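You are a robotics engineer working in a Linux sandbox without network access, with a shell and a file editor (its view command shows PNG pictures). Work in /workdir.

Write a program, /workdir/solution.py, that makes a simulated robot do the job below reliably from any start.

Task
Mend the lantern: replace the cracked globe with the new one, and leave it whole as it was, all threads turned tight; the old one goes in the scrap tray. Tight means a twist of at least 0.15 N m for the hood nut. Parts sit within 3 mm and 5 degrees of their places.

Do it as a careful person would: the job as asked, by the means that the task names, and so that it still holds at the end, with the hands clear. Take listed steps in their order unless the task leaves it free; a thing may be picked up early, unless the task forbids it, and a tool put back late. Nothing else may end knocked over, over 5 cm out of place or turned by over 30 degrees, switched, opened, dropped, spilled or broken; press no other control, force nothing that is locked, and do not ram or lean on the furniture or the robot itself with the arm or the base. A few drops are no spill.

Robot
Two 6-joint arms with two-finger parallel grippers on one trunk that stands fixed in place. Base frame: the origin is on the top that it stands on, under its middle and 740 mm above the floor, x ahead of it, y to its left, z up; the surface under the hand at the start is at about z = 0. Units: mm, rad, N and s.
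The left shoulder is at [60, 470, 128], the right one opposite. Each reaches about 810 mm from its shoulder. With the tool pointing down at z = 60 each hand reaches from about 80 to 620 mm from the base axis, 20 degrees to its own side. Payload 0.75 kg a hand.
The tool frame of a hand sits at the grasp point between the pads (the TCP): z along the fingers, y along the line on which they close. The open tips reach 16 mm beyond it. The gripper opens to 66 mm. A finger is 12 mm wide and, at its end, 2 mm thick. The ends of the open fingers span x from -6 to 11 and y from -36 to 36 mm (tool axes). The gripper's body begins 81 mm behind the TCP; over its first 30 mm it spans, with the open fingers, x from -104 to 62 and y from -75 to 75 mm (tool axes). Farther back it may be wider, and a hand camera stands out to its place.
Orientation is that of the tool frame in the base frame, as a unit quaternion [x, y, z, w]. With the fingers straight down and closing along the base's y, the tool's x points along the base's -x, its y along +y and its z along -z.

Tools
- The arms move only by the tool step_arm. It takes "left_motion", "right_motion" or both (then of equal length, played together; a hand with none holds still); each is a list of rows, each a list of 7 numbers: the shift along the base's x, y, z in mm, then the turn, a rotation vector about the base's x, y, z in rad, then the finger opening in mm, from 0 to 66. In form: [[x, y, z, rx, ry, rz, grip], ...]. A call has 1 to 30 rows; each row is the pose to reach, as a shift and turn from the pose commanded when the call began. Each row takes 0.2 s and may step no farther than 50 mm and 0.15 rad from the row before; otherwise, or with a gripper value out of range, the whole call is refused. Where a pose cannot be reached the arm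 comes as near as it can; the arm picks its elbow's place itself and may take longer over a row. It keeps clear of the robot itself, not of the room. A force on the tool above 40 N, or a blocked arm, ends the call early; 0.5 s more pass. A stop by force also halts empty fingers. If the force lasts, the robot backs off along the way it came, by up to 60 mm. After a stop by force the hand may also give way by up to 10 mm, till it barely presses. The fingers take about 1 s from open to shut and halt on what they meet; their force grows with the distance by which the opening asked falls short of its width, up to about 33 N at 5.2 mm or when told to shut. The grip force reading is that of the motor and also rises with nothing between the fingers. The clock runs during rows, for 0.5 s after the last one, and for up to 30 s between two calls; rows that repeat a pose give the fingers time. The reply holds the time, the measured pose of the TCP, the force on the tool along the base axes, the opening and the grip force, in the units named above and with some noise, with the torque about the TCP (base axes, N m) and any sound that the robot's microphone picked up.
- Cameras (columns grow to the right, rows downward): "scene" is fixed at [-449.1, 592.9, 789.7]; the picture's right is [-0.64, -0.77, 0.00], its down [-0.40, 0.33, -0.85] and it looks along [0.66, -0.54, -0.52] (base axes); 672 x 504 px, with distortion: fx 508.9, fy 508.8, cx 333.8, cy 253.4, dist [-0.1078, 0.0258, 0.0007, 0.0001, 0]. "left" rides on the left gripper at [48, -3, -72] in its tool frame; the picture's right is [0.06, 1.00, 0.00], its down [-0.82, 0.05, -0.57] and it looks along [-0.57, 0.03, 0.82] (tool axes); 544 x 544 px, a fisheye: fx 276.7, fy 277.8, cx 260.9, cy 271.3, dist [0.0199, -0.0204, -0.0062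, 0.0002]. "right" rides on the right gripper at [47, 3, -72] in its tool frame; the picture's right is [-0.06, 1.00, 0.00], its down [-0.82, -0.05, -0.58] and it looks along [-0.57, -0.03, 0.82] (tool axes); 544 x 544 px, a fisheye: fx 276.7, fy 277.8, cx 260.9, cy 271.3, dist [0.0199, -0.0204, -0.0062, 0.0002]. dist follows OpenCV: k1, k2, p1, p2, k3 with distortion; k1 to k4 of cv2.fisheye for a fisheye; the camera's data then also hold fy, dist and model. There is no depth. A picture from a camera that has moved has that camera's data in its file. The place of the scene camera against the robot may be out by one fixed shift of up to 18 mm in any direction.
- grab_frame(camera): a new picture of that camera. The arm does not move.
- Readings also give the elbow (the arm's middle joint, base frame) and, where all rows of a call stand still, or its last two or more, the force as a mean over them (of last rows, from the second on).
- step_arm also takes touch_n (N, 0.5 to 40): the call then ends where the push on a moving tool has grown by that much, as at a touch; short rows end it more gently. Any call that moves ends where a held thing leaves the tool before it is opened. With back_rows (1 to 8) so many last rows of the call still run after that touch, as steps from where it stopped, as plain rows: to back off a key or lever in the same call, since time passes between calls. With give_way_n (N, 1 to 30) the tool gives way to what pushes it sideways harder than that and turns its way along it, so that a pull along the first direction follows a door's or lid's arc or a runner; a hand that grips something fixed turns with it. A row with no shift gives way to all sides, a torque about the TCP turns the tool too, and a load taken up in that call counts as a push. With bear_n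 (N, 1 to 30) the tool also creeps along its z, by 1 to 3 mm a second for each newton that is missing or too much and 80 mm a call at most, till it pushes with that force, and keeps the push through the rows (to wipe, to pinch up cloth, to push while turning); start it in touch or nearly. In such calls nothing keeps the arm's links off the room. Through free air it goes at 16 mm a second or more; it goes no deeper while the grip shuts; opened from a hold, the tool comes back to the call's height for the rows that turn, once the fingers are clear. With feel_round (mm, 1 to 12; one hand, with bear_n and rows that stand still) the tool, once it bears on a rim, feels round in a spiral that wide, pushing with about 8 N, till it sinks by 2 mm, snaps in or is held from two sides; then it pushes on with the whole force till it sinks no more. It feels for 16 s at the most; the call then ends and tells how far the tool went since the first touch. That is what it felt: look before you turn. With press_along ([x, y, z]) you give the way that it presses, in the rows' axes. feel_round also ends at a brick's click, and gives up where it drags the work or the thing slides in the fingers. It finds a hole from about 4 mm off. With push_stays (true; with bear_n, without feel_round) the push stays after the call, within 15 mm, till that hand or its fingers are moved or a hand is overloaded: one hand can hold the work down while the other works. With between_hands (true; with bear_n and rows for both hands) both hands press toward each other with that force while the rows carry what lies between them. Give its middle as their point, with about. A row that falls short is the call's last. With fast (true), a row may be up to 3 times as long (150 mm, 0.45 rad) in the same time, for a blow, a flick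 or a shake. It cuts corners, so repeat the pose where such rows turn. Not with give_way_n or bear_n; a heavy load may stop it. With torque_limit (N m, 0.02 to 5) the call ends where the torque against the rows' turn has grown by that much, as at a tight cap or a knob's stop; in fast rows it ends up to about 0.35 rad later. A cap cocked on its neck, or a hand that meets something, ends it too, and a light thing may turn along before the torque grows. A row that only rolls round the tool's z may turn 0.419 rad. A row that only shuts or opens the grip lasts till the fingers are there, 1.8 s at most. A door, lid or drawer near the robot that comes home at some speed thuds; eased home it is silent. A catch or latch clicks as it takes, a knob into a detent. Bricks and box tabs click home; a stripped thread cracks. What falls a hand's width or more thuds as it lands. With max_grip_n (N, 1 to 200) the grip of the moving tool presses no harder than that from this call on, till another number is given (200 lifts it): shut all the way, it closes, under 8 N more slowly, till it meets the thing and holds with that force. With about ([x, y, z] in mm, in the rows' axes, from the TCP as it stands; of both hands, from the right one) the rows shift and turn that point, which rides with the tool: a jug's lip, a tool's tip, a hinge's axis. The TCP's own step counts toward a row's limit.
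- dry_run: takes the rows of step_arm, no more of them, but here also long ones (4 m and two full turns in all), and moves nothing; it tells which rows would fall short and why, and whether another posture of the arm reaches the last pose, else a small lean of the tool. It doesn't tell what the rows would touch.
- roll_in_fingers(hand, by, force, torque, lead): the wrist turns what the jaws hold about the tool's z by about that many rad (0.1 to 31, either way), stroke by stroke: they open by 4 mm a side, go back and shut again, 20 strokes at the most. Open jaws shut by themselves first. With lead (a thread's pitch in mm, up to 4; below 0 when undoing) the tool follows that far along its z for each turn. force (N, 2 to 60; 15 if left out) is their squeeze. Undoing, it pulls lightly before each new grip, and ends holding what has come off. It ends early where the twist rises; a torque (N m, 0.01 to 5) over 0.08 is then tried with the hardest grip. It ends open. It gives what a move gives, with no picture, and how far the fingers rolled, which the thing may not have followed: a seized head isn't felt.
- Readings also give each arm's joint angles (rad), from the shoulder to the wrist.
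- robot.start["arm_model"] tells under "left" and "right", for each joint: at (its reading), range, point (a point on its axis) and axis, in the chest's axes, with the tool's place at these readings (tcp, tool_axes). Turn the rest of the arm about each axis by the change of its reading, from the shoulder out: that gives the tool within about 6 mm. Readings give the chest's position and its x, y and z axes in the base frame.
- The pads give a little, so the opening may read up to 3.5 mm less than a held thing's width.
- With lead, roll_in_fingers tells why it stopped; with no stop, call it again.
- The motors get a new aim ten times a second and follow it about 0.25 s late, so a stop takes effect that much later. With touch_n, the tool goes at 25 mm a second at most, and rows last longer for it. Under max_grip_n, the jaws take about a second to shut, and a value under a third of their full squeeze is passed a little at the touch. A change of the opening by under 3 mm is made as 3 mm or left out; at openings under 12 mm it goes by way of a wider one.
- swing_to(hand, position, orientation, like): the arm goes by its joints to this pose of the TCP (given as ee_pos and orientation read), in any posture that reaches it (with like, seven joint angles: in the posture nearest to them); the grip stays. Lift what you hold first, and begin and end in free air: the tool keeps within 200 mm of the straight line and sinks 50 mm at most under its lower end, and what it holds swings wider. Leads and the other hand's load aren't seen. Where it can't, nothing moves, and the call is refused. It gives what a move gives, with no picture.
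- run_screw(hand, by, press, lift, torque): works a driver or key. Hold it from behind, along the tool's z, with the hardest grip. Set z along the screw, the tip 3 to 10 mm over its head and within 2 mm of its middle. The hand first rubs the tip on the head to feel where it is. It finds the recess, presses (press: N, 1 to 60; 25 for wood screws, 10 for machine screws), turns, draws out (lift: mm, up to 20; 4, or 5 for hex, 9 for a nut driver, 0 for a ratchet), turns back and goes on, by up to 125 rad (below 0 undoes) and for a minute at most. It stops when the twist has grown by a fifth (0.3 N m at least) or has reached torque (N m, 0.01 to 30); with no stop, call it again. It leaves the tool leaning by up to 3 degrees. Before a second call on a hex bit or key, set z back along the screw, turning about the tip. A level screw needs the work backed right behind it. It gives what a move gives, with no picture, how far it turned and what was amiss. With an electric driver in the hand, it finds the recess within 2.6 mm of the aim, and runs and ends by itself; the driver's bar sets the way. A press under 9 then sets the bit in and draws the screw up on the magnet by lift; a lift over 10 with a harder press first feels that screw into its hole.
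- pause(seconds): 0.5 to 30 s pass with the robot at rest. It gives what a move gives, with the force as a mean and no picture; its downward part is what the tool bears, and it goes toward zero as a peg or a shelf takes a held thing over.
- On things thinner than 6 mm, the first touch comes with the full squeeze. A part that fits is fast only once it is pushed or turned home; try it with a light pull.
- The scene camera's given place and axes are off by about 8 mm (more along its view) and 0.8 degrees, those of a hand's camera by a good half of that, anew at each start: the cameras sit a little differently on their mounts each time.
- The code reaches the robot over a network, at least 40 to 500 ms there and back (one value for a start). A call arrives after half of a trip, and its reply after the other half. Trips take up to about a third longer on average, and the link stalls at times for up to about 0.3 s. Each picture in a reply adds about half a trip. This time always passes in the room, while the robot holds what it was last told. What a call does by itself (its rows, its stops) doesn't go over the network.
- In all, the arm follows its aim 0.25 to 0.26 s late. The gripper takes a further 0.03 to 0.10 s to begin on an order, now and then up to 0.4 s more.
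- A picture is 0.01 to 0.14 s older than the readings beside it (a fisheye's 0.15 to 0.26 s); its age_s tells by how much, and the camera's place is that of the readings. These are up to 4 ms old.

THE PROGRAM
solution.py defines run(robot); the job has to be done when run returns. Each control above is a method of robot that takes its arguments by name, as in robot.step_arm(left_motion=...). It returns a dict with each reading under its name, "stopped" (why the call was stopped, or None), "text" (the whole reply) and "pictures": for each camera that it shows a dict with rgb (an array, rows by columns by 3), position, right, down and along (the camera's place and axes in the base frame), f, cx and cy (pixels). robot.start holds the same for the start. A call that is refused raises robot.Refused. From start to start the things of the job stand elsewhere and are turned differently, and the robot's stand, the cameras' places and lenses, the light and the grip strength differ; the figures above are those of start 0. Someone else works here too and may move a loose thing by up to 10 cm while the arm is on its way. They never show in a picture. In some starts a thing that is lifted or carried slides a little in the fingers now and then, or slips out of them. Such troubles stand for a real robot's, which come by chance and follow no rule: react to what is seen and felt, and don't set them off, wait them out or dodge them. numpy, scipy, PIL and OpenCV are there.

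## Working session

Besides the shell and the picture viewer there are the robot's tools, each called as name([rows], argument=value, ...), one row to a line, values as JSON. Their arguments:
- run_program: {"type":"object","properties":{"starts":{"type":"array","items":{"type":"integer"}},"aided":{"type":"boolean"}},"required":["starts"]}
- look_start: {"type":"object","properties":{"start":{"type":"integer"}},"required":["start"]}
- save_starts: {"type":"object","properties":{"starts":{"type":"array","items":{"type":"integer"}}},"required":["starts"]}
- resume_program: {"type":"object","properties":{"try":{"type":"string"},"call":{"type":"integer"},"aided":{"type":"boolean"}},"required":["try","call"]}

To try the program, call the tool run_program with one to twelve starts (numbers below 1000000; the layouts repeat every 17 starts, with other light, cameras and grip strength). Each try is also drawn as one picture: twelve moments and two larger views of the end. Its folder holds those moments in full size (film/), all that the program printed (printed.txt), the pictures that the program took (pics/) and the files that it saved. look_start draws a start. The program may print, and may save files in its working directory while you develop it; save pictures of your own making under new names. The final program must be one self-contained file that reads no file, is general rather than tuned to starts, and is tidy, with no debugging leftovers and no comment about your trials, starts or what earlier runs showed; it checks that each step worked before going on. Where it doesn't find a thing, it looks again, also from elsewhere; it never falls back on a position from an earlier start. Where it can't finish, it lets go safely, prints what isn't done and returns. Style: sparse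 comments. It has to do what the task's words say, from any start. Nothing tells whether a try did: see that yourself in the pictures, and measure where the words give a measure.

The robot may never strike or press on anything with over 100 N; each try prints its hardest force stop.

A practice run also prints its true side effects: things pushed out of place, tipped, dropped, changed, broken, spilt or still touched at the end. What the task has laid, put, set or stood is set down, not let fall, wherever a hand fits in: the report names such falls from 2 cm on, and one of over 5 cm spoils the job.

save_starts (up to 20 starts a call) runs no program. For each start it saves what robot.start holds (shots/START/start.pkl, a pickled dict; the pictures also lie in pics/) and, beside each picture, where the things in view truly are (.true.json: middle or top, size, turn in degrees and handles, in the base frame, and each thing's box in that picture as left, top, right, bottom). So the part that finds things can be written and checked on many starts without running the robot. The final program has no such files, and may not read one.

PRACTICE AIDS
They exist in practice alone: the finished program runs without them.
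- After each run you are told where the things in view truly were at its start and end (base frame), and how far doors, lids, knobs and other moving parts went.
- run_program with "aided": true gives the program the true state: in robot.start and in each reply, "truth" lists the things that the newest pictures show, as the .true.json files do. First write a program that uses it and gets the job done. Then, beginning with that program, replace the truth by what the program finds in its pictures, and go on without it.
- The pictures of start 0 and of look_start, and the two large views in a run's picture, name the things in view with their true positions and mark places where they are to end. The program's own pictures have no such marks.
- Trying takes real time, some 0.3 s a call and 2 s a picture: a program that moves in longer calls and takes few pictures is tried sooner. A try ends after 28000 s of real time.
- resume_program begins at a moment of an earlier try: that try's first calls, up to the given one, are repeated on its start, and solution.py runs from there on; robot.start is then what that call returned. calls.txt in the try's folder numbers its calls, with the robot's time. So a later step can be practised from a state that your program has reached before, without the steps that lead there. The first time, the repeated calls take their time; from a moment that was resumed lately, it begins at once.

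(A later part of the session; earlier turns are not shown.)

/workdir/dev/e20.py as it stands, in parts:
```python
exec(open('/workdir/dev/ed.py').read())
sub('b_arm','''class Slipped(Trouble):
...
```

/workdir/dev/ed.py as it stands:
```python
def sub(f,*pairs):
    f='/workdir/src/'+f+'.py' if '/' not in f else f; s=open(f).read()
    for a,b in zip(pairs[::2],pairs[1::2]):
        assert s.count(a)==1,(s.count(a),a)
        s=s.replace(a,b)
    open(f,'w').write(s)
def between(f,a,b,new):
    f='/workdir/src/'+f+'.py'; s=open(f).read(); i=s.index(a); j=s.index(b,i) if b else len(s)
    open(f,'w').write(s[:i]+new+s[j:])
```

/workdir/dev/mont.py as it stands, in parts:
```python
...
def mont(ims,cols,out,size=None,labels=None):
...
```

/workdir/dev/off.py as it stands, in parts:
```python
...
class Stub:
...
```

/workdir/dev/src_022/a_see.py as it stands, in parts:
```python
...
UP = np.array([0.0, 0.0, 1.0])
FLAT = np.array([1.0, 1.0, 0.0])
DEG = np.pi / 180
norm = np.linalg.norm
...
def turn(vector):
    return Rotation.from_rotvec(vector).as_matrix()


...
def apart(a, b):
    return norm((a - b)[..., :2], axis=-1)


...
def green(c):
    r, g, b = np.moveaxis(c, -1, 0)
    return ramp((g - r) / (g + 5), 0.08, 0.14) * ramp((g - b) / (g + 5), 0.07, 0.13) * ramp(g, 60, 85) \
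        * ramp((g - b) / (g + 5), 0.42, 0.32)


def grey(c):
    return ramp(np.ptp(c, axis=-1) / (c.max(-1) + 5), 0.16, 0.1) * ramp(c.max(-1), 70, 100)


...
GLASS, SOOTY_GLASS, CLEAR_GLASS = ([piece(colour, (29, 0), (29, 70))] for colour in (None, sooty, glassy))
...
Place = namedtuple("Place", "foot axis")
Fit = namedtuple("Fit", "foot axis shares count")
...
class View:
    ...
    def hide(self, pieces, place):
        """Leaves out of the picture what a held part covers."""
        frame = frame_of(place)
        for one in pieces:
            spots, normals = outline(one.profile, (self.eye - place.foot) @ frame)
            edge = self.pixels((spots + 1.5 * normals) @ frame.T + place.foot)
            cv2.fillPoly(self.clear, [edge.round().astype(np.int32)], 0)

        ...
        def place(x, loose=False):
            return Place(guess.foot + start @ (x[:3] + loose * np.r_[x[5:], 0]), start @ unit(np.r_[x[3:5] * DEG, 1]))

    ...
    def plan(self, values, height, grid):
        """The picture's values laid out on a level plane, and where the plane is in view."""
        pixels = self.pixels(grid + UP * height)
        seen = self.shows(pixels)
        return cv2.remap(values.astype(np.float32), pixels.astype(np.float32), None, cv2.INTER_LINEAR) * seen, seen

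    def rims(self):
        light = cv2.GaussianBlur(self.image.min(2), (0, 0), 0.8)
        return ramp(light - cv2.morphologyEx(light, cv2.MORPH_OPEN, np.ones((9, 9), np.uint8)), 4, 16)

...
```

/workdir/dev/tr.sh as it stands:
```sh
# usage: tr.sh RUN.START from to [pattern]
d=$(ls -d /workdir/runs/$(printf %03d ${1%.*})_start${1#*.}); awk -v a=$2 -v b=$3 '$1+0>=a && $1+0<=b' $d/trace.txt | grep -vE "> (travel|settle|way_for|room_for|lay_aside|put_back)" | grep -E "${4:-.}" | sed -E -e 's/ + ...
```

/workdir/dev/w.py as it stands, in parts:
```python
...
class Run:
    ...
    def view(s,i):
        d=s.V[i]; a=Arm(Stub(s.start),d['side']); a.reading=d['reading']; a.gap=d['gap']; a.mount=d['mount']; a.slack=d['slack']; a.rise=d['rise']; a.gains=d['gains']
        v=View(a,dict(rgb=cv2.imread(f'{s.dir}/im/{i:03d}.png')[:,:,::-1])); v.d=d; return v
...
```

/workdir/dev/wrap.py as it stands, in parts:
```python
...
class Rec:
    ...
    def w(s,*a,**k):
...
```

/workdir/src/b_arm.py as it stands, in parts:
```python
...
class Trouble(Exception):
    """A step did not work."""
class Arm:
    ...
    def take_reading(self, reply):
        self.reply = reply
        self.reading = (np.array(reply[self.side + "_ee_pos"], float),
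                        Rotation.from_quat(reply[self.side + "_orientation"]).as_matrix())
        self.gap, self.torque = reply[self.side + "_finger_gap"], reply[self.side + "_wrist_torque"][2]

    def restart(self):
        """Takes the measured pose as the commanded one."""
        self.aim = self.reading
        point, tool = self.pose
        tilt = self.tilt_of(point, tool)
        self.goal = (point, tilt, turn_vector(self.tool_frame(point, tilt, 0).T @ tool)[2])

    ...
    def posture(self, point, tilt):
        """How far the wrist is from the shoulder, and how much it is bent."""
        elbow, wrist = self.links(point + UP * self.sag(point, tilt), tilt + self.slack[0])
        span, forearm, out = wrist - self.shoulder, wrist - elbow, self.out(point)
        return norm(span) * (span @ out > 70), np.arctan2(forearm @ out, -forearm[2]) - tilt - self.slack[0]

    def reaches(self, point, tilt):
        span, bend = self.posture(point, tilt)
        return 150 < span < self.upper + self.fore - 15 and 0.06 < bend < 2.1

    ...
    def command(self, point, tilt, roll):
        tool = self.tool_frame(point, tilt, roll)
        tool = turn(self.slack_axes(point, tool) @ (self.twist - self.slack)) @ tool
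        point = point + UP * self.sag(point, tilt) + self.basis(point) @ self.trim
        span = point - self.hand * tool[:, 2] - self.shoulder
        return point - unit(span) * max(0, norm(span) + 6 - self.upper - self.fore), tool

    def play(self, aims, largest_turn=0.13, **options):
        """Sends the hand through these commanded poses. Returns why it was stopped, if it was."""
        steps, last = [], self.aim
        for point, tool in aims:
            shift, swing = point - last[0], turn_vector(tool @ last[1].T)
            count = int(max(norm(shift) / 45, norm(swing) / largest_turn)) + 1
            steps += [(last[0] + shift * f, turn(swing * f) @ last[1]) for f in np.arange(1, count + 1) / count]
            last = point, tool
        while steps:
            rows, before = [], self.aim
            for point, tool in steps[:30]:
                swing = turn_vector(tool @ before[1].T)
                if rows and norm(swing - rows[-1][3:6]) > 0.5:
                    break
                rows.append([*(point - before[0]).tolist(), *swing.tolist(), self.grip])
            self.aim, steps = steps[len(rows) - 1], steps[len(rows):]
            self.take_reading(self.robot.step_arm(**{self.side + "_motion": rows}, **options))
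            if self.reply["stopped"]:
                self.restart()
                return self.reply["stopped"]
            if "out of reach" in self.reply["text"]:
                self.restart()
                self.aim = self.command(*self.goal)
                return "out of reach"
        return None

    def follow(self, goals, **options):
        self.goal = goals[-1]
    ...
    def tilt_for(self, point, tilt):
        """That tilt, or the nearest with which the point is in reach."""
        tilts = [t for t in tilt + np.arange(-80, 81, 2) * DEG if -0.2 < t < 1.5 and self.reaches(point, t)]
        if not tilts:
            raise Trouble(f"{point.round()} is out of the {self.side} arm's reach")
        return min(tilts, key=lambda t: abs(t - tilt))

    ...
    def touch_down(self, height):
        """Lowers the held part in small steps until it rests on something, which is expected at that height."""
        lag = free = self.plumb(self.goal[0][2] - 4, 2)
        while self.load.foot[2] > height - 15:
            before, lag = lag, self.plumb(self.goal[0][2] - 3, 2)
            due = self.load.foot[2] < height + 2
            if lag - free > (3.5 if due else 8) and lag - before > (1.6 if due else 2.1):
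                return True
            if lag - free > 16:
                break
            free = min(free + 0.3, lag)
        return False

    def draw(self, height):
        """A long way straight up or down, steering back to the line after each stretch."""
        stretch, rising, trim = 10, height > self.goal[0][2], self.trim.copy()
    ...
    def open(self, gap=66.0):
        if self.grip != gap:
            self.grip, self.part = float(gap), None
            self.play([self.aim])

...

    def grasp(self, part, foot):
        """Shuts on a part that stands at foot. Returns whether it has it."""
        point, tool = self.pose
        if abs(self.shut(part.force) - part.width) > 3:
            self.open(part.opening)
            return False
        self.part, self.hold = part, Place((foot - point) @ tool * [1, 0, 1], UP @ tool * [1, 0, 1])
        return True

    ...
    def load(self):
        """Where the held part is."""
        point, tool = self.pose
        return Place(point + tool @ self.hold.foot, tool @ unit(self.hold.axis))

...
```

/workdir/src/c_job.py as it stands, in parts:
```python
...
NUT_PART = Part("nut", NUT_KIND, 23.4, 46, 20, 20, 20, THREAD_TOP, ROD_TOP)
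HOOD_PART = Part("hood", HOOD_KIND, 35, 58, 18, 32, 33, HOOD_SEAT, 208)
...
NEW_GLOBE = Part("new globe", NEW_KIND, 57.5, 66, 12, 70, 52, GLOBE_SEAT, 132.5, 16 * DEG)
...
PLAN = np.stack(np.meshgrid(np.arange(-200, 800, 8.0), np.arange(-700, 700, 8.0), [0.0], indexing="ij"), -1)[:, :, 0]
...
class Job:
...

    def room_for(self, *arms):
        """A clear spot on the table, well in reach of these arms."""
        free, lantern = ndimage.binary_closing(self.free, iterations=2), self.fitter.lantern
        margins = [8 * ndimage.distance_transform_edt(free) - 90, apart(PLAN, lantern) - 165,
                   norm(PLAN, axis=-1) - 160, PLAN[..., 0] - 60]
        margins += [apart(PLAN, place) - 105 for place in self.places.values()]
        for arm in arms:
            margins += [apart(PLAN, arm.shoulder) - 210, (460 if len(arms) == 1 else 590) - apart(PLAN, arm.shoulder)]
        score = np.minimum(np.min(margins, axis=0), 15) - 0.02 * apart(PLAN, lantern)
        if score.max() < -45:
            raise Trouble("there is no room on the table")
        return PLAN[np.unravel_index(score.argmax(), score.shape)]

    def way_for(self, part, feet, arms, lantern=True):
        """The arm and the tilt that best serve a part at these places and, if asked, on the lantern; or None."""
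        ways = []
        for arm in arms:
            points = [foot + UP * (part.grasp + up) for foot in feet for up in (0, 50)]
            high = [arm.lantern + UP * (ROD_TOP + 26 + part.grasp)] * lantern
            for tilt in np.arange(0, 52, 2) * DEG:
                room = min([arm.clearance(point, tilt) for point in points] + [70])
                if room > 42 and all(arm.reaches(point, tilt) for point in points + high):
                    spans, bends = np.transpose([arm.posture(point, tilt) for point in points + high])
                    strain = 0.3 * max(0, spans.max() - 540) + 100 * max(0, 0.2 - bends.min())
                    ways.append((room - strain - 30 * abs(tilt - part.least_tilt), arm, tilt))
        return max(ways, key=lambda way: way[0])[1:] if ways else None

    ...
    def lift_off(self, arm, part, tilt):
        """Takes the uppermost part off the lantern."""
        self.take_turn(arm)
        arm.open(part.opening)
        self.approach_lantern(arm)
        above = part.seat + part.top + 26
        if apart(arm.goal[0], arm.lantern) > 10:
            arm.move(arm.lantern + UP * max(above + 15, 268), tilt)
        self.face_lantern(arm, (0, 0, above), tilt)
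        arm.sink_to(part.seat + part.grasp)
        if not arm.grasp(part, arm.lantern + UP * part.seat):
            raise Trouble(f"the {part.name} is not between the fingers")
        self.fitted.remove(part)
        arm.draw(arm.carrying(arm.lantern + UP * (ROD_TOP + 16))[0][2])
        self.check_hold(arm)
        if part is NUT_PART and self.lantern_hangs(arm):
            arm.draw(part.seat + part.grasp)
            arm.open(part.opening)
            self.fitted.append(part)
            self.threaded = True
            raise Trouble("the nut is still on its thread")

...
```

View /workdir/view/a.png

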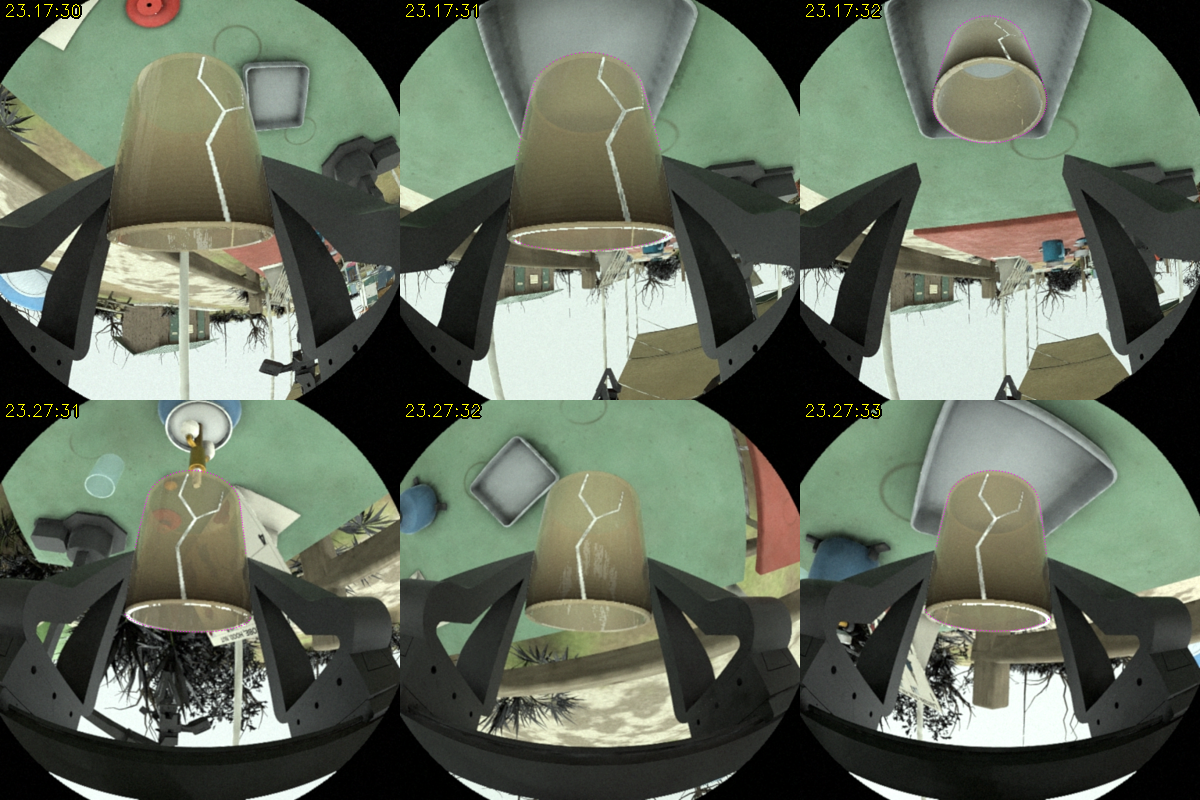

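```bash
cd /workdir; cat > dev/c8.py <<'EOF'
exec(open('/workdir/dev/w.py').read().split("if __name__")[0])
for s in (17,18,19,20,21,22,24,26,27,31,33):
    R=Run(f'23.{s}'); i=next(i for i,d in enumerate(R.V) if not d['held'] and any(f[0]=='SOOTY_GLASS' for f in d['fits']))
    f=Fit(*max((f[3] for f in R.V[i]['fits']),key=lambda f:f[3])); o=f'{s} v{i} {f.foot} {f.shares} '
    for k in (i-1,i):
        v=R.view(k); g=Fit(*max((f[3] for f in R.V[k]['fits']),key=lambda f:f[3])); v.hide(GLASS,g)
        a=np.linspace(0,6.28,60); ring=f.foot*FLAT+np.c_[38*np.cos(a),38*np.sin(a),0*a+4]
        gr,seen=v.plan(green(v.image),0,ring[None]); gy,_=v.plan(grey(v.image),0,ring[None]); o+=f'| seen {seen.sum()} green {gr.sum()/seen.sum():.2f} grey {gy.sum()/seen.sum():.2f}'
    print(o)
EOF
python3 dev/c8.py
```

```text
17 v32 [227.41 146.87   3.63] [0.35] | seen 35 green 0.00 grey 1.00| seen 33 green 0.00 grey 1.00
18 v34 [198.77 155.9    4.01] [0.47] | seen 42 green 0.00 grey 1.00| seen 36 green 0.00 grey 1.00
19 v33 [274.86  21.5    4.17] [0.54] | seen 30 green 0.00 grey 1.00| seen 29 green 0.00 grey 1.00
20 v33 [217.15 190.8    4.06] [0.44] | seen 35 green 0.00 grey 1.00| seen 24 green 0.00 grey 1.00
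21 v33 [458.9  258.49   2.18] [0.31] | seen 32 green 0.00 grey 1.00| seen 32 green 0.00 grey 1.00
22 v32 [283.41  79.06   4.11] [0.65] | seen 29 green 0.00 grey 1.00| seen 29 green 0.00 grey 1.00
24 v33 [166.67  95.57   3.59] [0.76] | seen 30 green 0.00 grey 1.00| seen 28 green 0.00 grey 1.00
26 v33 [280.72  83.     3.53] [0.61] | seen 32 green 0.00 grey 1.00| seen 31 green 0.00 grey 1.00
27 v34 [289.17 211.23   3.59] [0.47] | seen 36 green 0.00 grey 1.00| seen 35 green 0.00 grey 1.00
31 v34 [261.89 183.96   4.09] [0.55] | seen 36 green 0.00 grey 1.00| seen 35 green 0.00 grey 1.00
33 v32 [113.72 139.66   4.48] [0.44] | seen 36 green 0.00 grey 1.00| seen 34 green 0.00 grey 1.00
```

```bash
cd /workdir; python3 - <<'EOF'
import pickle
V=pickle.load(open('runs/023_start24/log.pkl','rb'))['views']; last=None
for i,d in enumerate(V):
    t=d['truth'].get('leaflet')
    if t!=last: print(i,d['time'],t); last=t
EOF
grep -E "CK|room_for \[" runs/023_start24/trace.txt | cut -c1-80; for s in 17 18 19 20 21 22 26 27 31 33; do echo -n "$s "; grep -E "> set_down" runs/023_start$s/trace.txt | head -2 | sed -E 's/.*\[(.*) 0.\].*/\1/' | tr '\n' ';'; done
```

```text
0 2.8 ([419.0, -326.0, 133.0], 0, -81.0)
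46 448.6 ([420.0, -329.0, 133.0], 0, -81.0)
   0.0 next_step CK 0 survey 
  30.9 next_step CK 14 unscrew 
 184.3 next_step CK 121 lay_aside (nut)
 184.3  room_for [ 256. -580.    0.]
 199.4  room_for [ 256. -580.    0.]
 232.2 next_step CK 153 lay_aside (hood)
 232.2  room_for [296. -68.   0.]
 264.5  room_for [296. -68.   0.]
 291.3 next_step CK 190 scrap_old_globe 
 355.0 next_step CK 232 fit (new globe)
 427.4 next_step CK 280 fit (hood)
 495.1 next_step CK 326 fit (nut)
 555.0 next_step CK 365 screw_on 
 722.4 next_step CK 506 None 
17  272. -548.   ; 328. -100.   ;18  200. -220.   ; 104. -148.   ;19   96. -204.   ; 288. -444.   ;20  112. -164.   ; 208. -244.   ;21 144. 188.  ;288. 260.  ;22  272. -308.   ; 408. -204.   ;26  184. -268.   ; 312. -276.   ;27  232. -228.   ; 248. -348.   ;31  184. -220.   ; 224. -324.   ;33  256. -244.   ; 360. -308.   ;
```

```bash
cd /workdir; W=130 bash dev/tr.sh 23.24 427 450 | sed -E 's/trim \[[^]]*\]//; s/rot \[[^]]*\]//' | tail -12; python3 dev/w.py 3,400 23.24:1,44,45
```

```text
 435.4 r [297.6 -69. 69.7] t0 off [0.3 0.9 5.6]   gap 56.9 Tz 0.02
 437.4 r [297.6 -69. 54.7] t0 off [-0.3 1.6 5.9]   gap 56.9 Tz 0.06
 439.3 r [297.6 -69. 54.7] t0 off [-1. 0.1 1.9]   gap 56.9 Tz 0.04
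 441.3 r [297.6 -69. 54.7] t0 off [-0.2 0.4 -1.]   gap 56.9 Tz -0.01
 441.3 find v45 HOOD_KIND Fit([296.9 -68.6 -1.2] tilt[-0.5 -0.1] [1. 0.] n153)
 443.2 r [297.6 -69. 34.8] t0 off [1.5 0.2 0.2]   gap 56.9 Tz 0.04
 444.1 r [297.6 -69. 31.6] t0 off [1.8 0.1 -0.6]   gap 56.9 Tz 0.0
 446.1 shut r [297.6 -69. 31.6] t0 off [0.3 -0.3 -2.4]   gap 34.6 Tz -0.04
 448.6 r [297.6 -69. 71.6] t0 off [-5.5 -0.8 -17.3]   gap 34.2 Tz 0.05
 448.6 check_hold v46 Fit([294.8 -75.4 23.8] tilt[-0.4 0.2] [0.95 1.] n107) hold [0.1 -0.1 30.5] [2.4 0.6 -57.2]
 448.6 > put_on R hood 
 448.6 > face_lantern R (0,70,280.44) -0.04 3 
```

View /workdir/view/a.png

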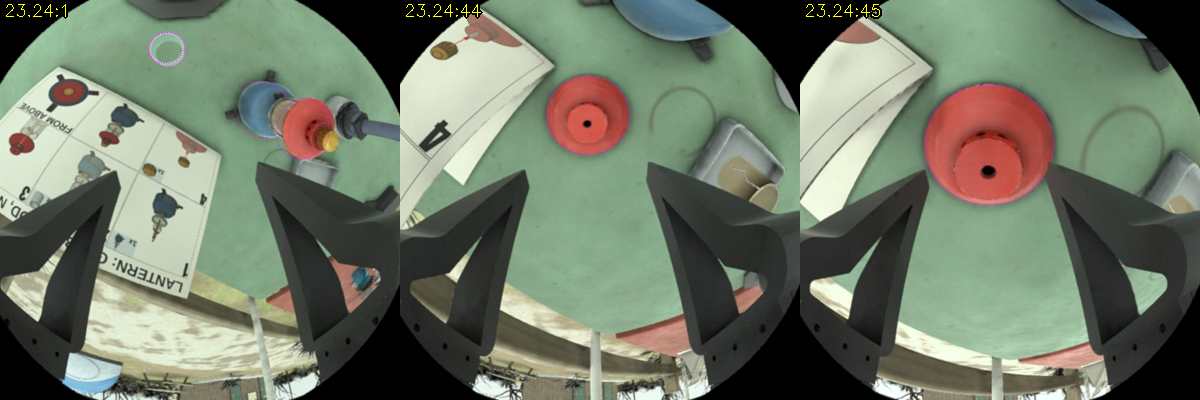

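```bash
cd /workdir; cp -r src dev/src_023; cat > dev/e21.py <<'EOF'
exec(open('/workdir/dev/ed.py').read())
sub('a_see','''    def rims(self):
''','''    def share(self, colour, middle, radius):
        """How much of what shows of a level circle has that colour."""
        angle = np.linspace(0, 2 * np.pi, 60)
        circle = middle + radius * np.column_stack([np.cos(angle), np.sin(angle), 0 * angle])
        values, seen = self.plan(colour(self.image), 0, circle[None])
        return values.sum() / max(seen.sum(), 1)

    def rims(self):
''')
sub('b_arm','''        return norm(span) * (span @ out > 70),''','''        return norm(span) * (span @ out > 95),''',
'''            self.aim, steps = steps[len(rows) - 1], steps[len(rows):]
            self.take_reading(self.robot.step_arm(**{self.side + "_motion": rows}, **options))
            if self.reply["stopped"]:
                self.restart()
                return self.reply["stopped"]
            if "out of reach" in self.reply["text"]:
                self.restart()
                self.aim = self.command(*self.goal)
                return "out of reach"
        return None
''','''            self.take_reading(self.robot.step_arm(**{self.side + "_motion": rows}, **options))
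            self.aim, steps = steps[len(rows) - 1], steps[len(rows):]
            if self.reply["stopped"]:
                self.restart()
                return self.reply["stopped"]
            if "out of reach" in self.reply["text"] and norm(self.aim[0] - self.reading[0]) > 30:
                self.restart()
                self.aim = self.command(*self.goal)
                return "out of reach"
        return None
''',
'''if -0.2 < t < 1.5 and self.reaches(point, t)]''','''if min(tilt, 0) - 0.2 < t < 1.5 and self.reaches(point, t)]''',
'''            due = self.load.foot[2] < height + 2
            if lag - free > (3.5 if due else 8) and lag - before > (1.6 if due else 2.1):
                return True
''','''            above = self.load.foot[2] - height
            if lag - free > (3.5 if above < 5 else 8) and (lag - before > 1.8 or above < 0):
                return True
''',
'''    def grasp(self, part, foot):
        """Shuts on a part that stands at foot. Returns whether it has it."""
''','''    def grasp(self, part, place):
        """Shuts on a part that is at that place."""
''',
'''            return False
        self.part, self.hold = part, Place((foot - point) @ tool * [1, 0, 1], UP @ tool * [1, 0, 1])
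        return True
''','''            raise Trouble(f"the {part.name} is not between the fingers")
        self.part, self.hold = part, Place((place.foot - point) @ tool * [1, 0, 1], place.axis @ tool * [1, 0, 1])
''')
between('c_job','    def room_for(self, *arms):','    def way_for','''    def room_for(self, *arms, lantern=False):
        """A clear spot on the table in reach of these arms, for a part or for the lantern itself."""
        at = self.fitter.lantern
        known = [(self.tray, 105, 145), (at, 100, 0 if lantern else 160)]
        known += [(place, 55, 175 if lantern else 105) for place in self.places.values()]
        free = ndimage.binary_closing(self.free | np.any([apart(PLAN, p) < size for p, size, _ in known], 0), iterations=2)
        margins = [8 * ndimage.distance_transform_edt(free) - 120, norm(PLAN, axis=-1) - 160, PLAN[..., 0]]
        margins += [apart(PLAN, place) - gap for place, _, gap in known if gap]
        for arm in arms:
            margins += [apart(PLAN, arm.shoulder) - 210, (470 if len(arms) == 1 else 590) - apart(PLAN, arm.shoulder)]
        score = np.minimum(np.min(margins, axis=0), 0 if lantern else 10) - (0.2 if lantern else 0.02) * apart(PLAN, at)
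        return PLAN[np.unravel_index(score.argmax(), score.shape)]

''')
EOF
python3 dev/e21.py; cat > dev/c9.py <<'EOF'
exec(open('/workdir/dev/w.py').read().split("if __name__")[0])
ims=[]
for s in (17,18,19,20,21,22,24,26,27,29,31,33):
    R=Run(f'23.{s}'); ck=sorted(glob.glob(R.dir+'/ck_*.pkl'),key=lambda f:int(f.split('_')[-1][:-4]))[1]; S=pickle.load(open(ck,'rb'))
    j=Job(Stub(S['start'])); J=S['J']; j.free=J['free']; j.tray=J['tray']; j.fitter=f=j.arms[J['fitter']]; j.places={NEW_GLOBE:J['places']['new globe']}
    for a in j.arms: a.lantern=S['A'][J['fitter']]['lantern']
    im=np.repeat((j.free*120+60).astype(np.uint8)[::-1,::-1,None],3,2); im=cv2.resize(im,None,fx=2,fy=2,interpolation=0)
    px=lambda p:(int((700-p[1])/4),int((800-p[0])/4)); o=f'{s}'
    lf=next((d['truth']['leaflet'] for d in R.V if 'leaflet' in d['truth']),None)
    def dl(p):
        if not lf: return 999
        q=abs((p-lf[0])@turn(UP*lf[2]*DEG))[:2]-[210,96.5]; return norm(q.clip(0))
    if lf: cv2.polylines(im,[np.array([px(lf[0]+turn(UP*lf[2]*DEG)@[a*210,b*96.5,0]) for a,b in((1,1),(1,-1),(-1,-1),(-1,1))])],True,(255,255,255))
    for part,c in((NUT_PART,(0,255,255)),(HOOD_PART,(0,0,255))):
        p=j.places[part]=j.room_for(f); w=j.way_for(part,[p],j.arms); cv2.circle(im,px(p),int(part.width/7)+2,c,-1); o+=f' | {p[:2]} leaflet {dl(p):.0f} lantern {apart(p,f.lantern):.0f} {w and (w[0].side[0],round(w[1]/DEG))}'
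    cv2.circle(im,px(f.lantern),14,(255,100,0),-1); cv2.circle(im,px(j.places[NEW_GLOBE]),7,(255,255,0),-1); cv2.circle(im,px(j.tray),16,(0,0,0),1)
    print(o); ims.append(im)
mont(ims,4,'/workdir/view/a.png',size=(350,250))
EOF
python3 dev/c9.py
```

```text
17 | [  32. -244.] leaflet 284 lantern 171 ('r', 0) | [312. -76.] leaflet 110 lantern 159 ('r', 0)
18 | [ 184. -204.] leaflet 111 lantern 172 ('r', 18) | [  88. -148.] leaflet 211 lantern 194 ('r', 20)
19 | [ 104. -196.] leaflet 319 lantern 171 ('r', 0) | [ 296. -444.] leaflet 144 lantern 281 ('r', 0)
20 | [ 232. -236.] leaflet 196 lantern 170 ('r', 14) | [ 112. -140.] leaflet 332 lantern 171 ('r', 18)
21 | [152. 180.] leaflet 479 lantern 171 ('l', 16) | [256. 244.] leaflet 403 lantern 171 ('l', 18)
22 | [ 240. -300.] leaflet 137 lantern 171 ('r', 0) | [ 408. -172.] leaflet 124 lantern 172 ('r', 0)
24 | [  16. -236.] leaflet 287 lantern 169 ('r', 0) | [272. -44.] leaflet 92 lantern 152 ('r', 0)
26 | [ 176. -260.] leaflet 242 lantern 170 ('r', 0) | [  16. -180.] leaflet 399 lantern 171 ('r', 2)
27 | [ 224. -212.] leaflet 126 lantern 170 ('r', 16) | [ 232. -332.] leaflet 120 lantern 290 ('r', 18)
29 | [ 120. -188.] leaflet 278 lantern 172 ('r', 12) | [ 192. -284.] leaflet 208 lantern 220 ('r', 14)
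31 | [ 160. -204.] leaflet 157 lantern 171 ('r', 16) | [ 200. -308.] leaflet 115 lantern 268 ('r', 18)
33 | [ 224. -236.] leaflet 149 lantern 170 ('r', 10) | [  72. -156.] leaflet 292 lantern 176 ('r', 14)
```

View /workdir/view/a.png

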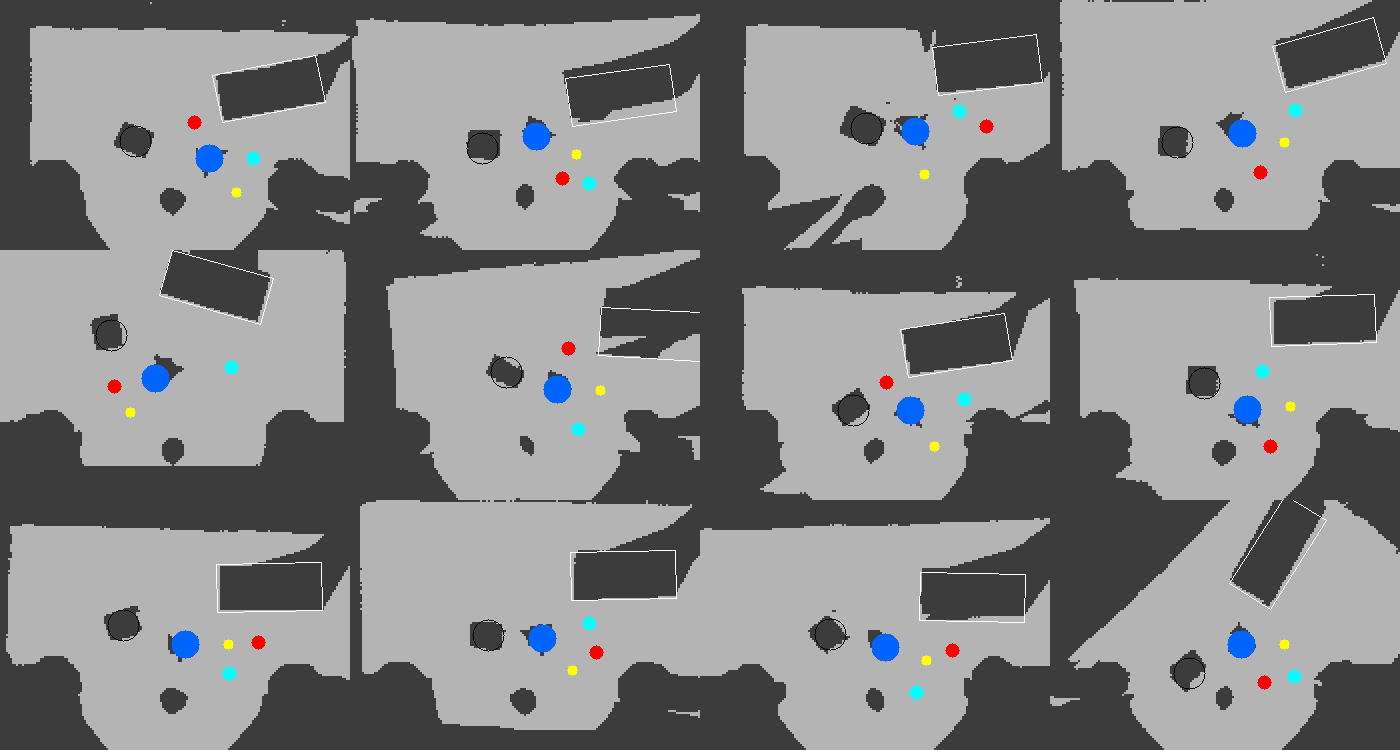

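```bash
cd /workdir; cat > dev/c10.py <<'EOF'
exec(open('/workdir/dev/w.py').read().split("if __name__")[0])
ims=[]
for s in (18,22):
    R=Run(f'23.{s}')
    for i in (0,1,2,5):
        v=R.view(i); im=v.image.clip(0,255).astype(np.uint8)[:,:,::-1].copy(); im[green(v.image)>0.5,2]=230; ims.append(im)
mont(ims,4,'/workdir/view/a.png',size=(330,330))
EOF
python3 dev/c10.py
```

```text
(no output)
```

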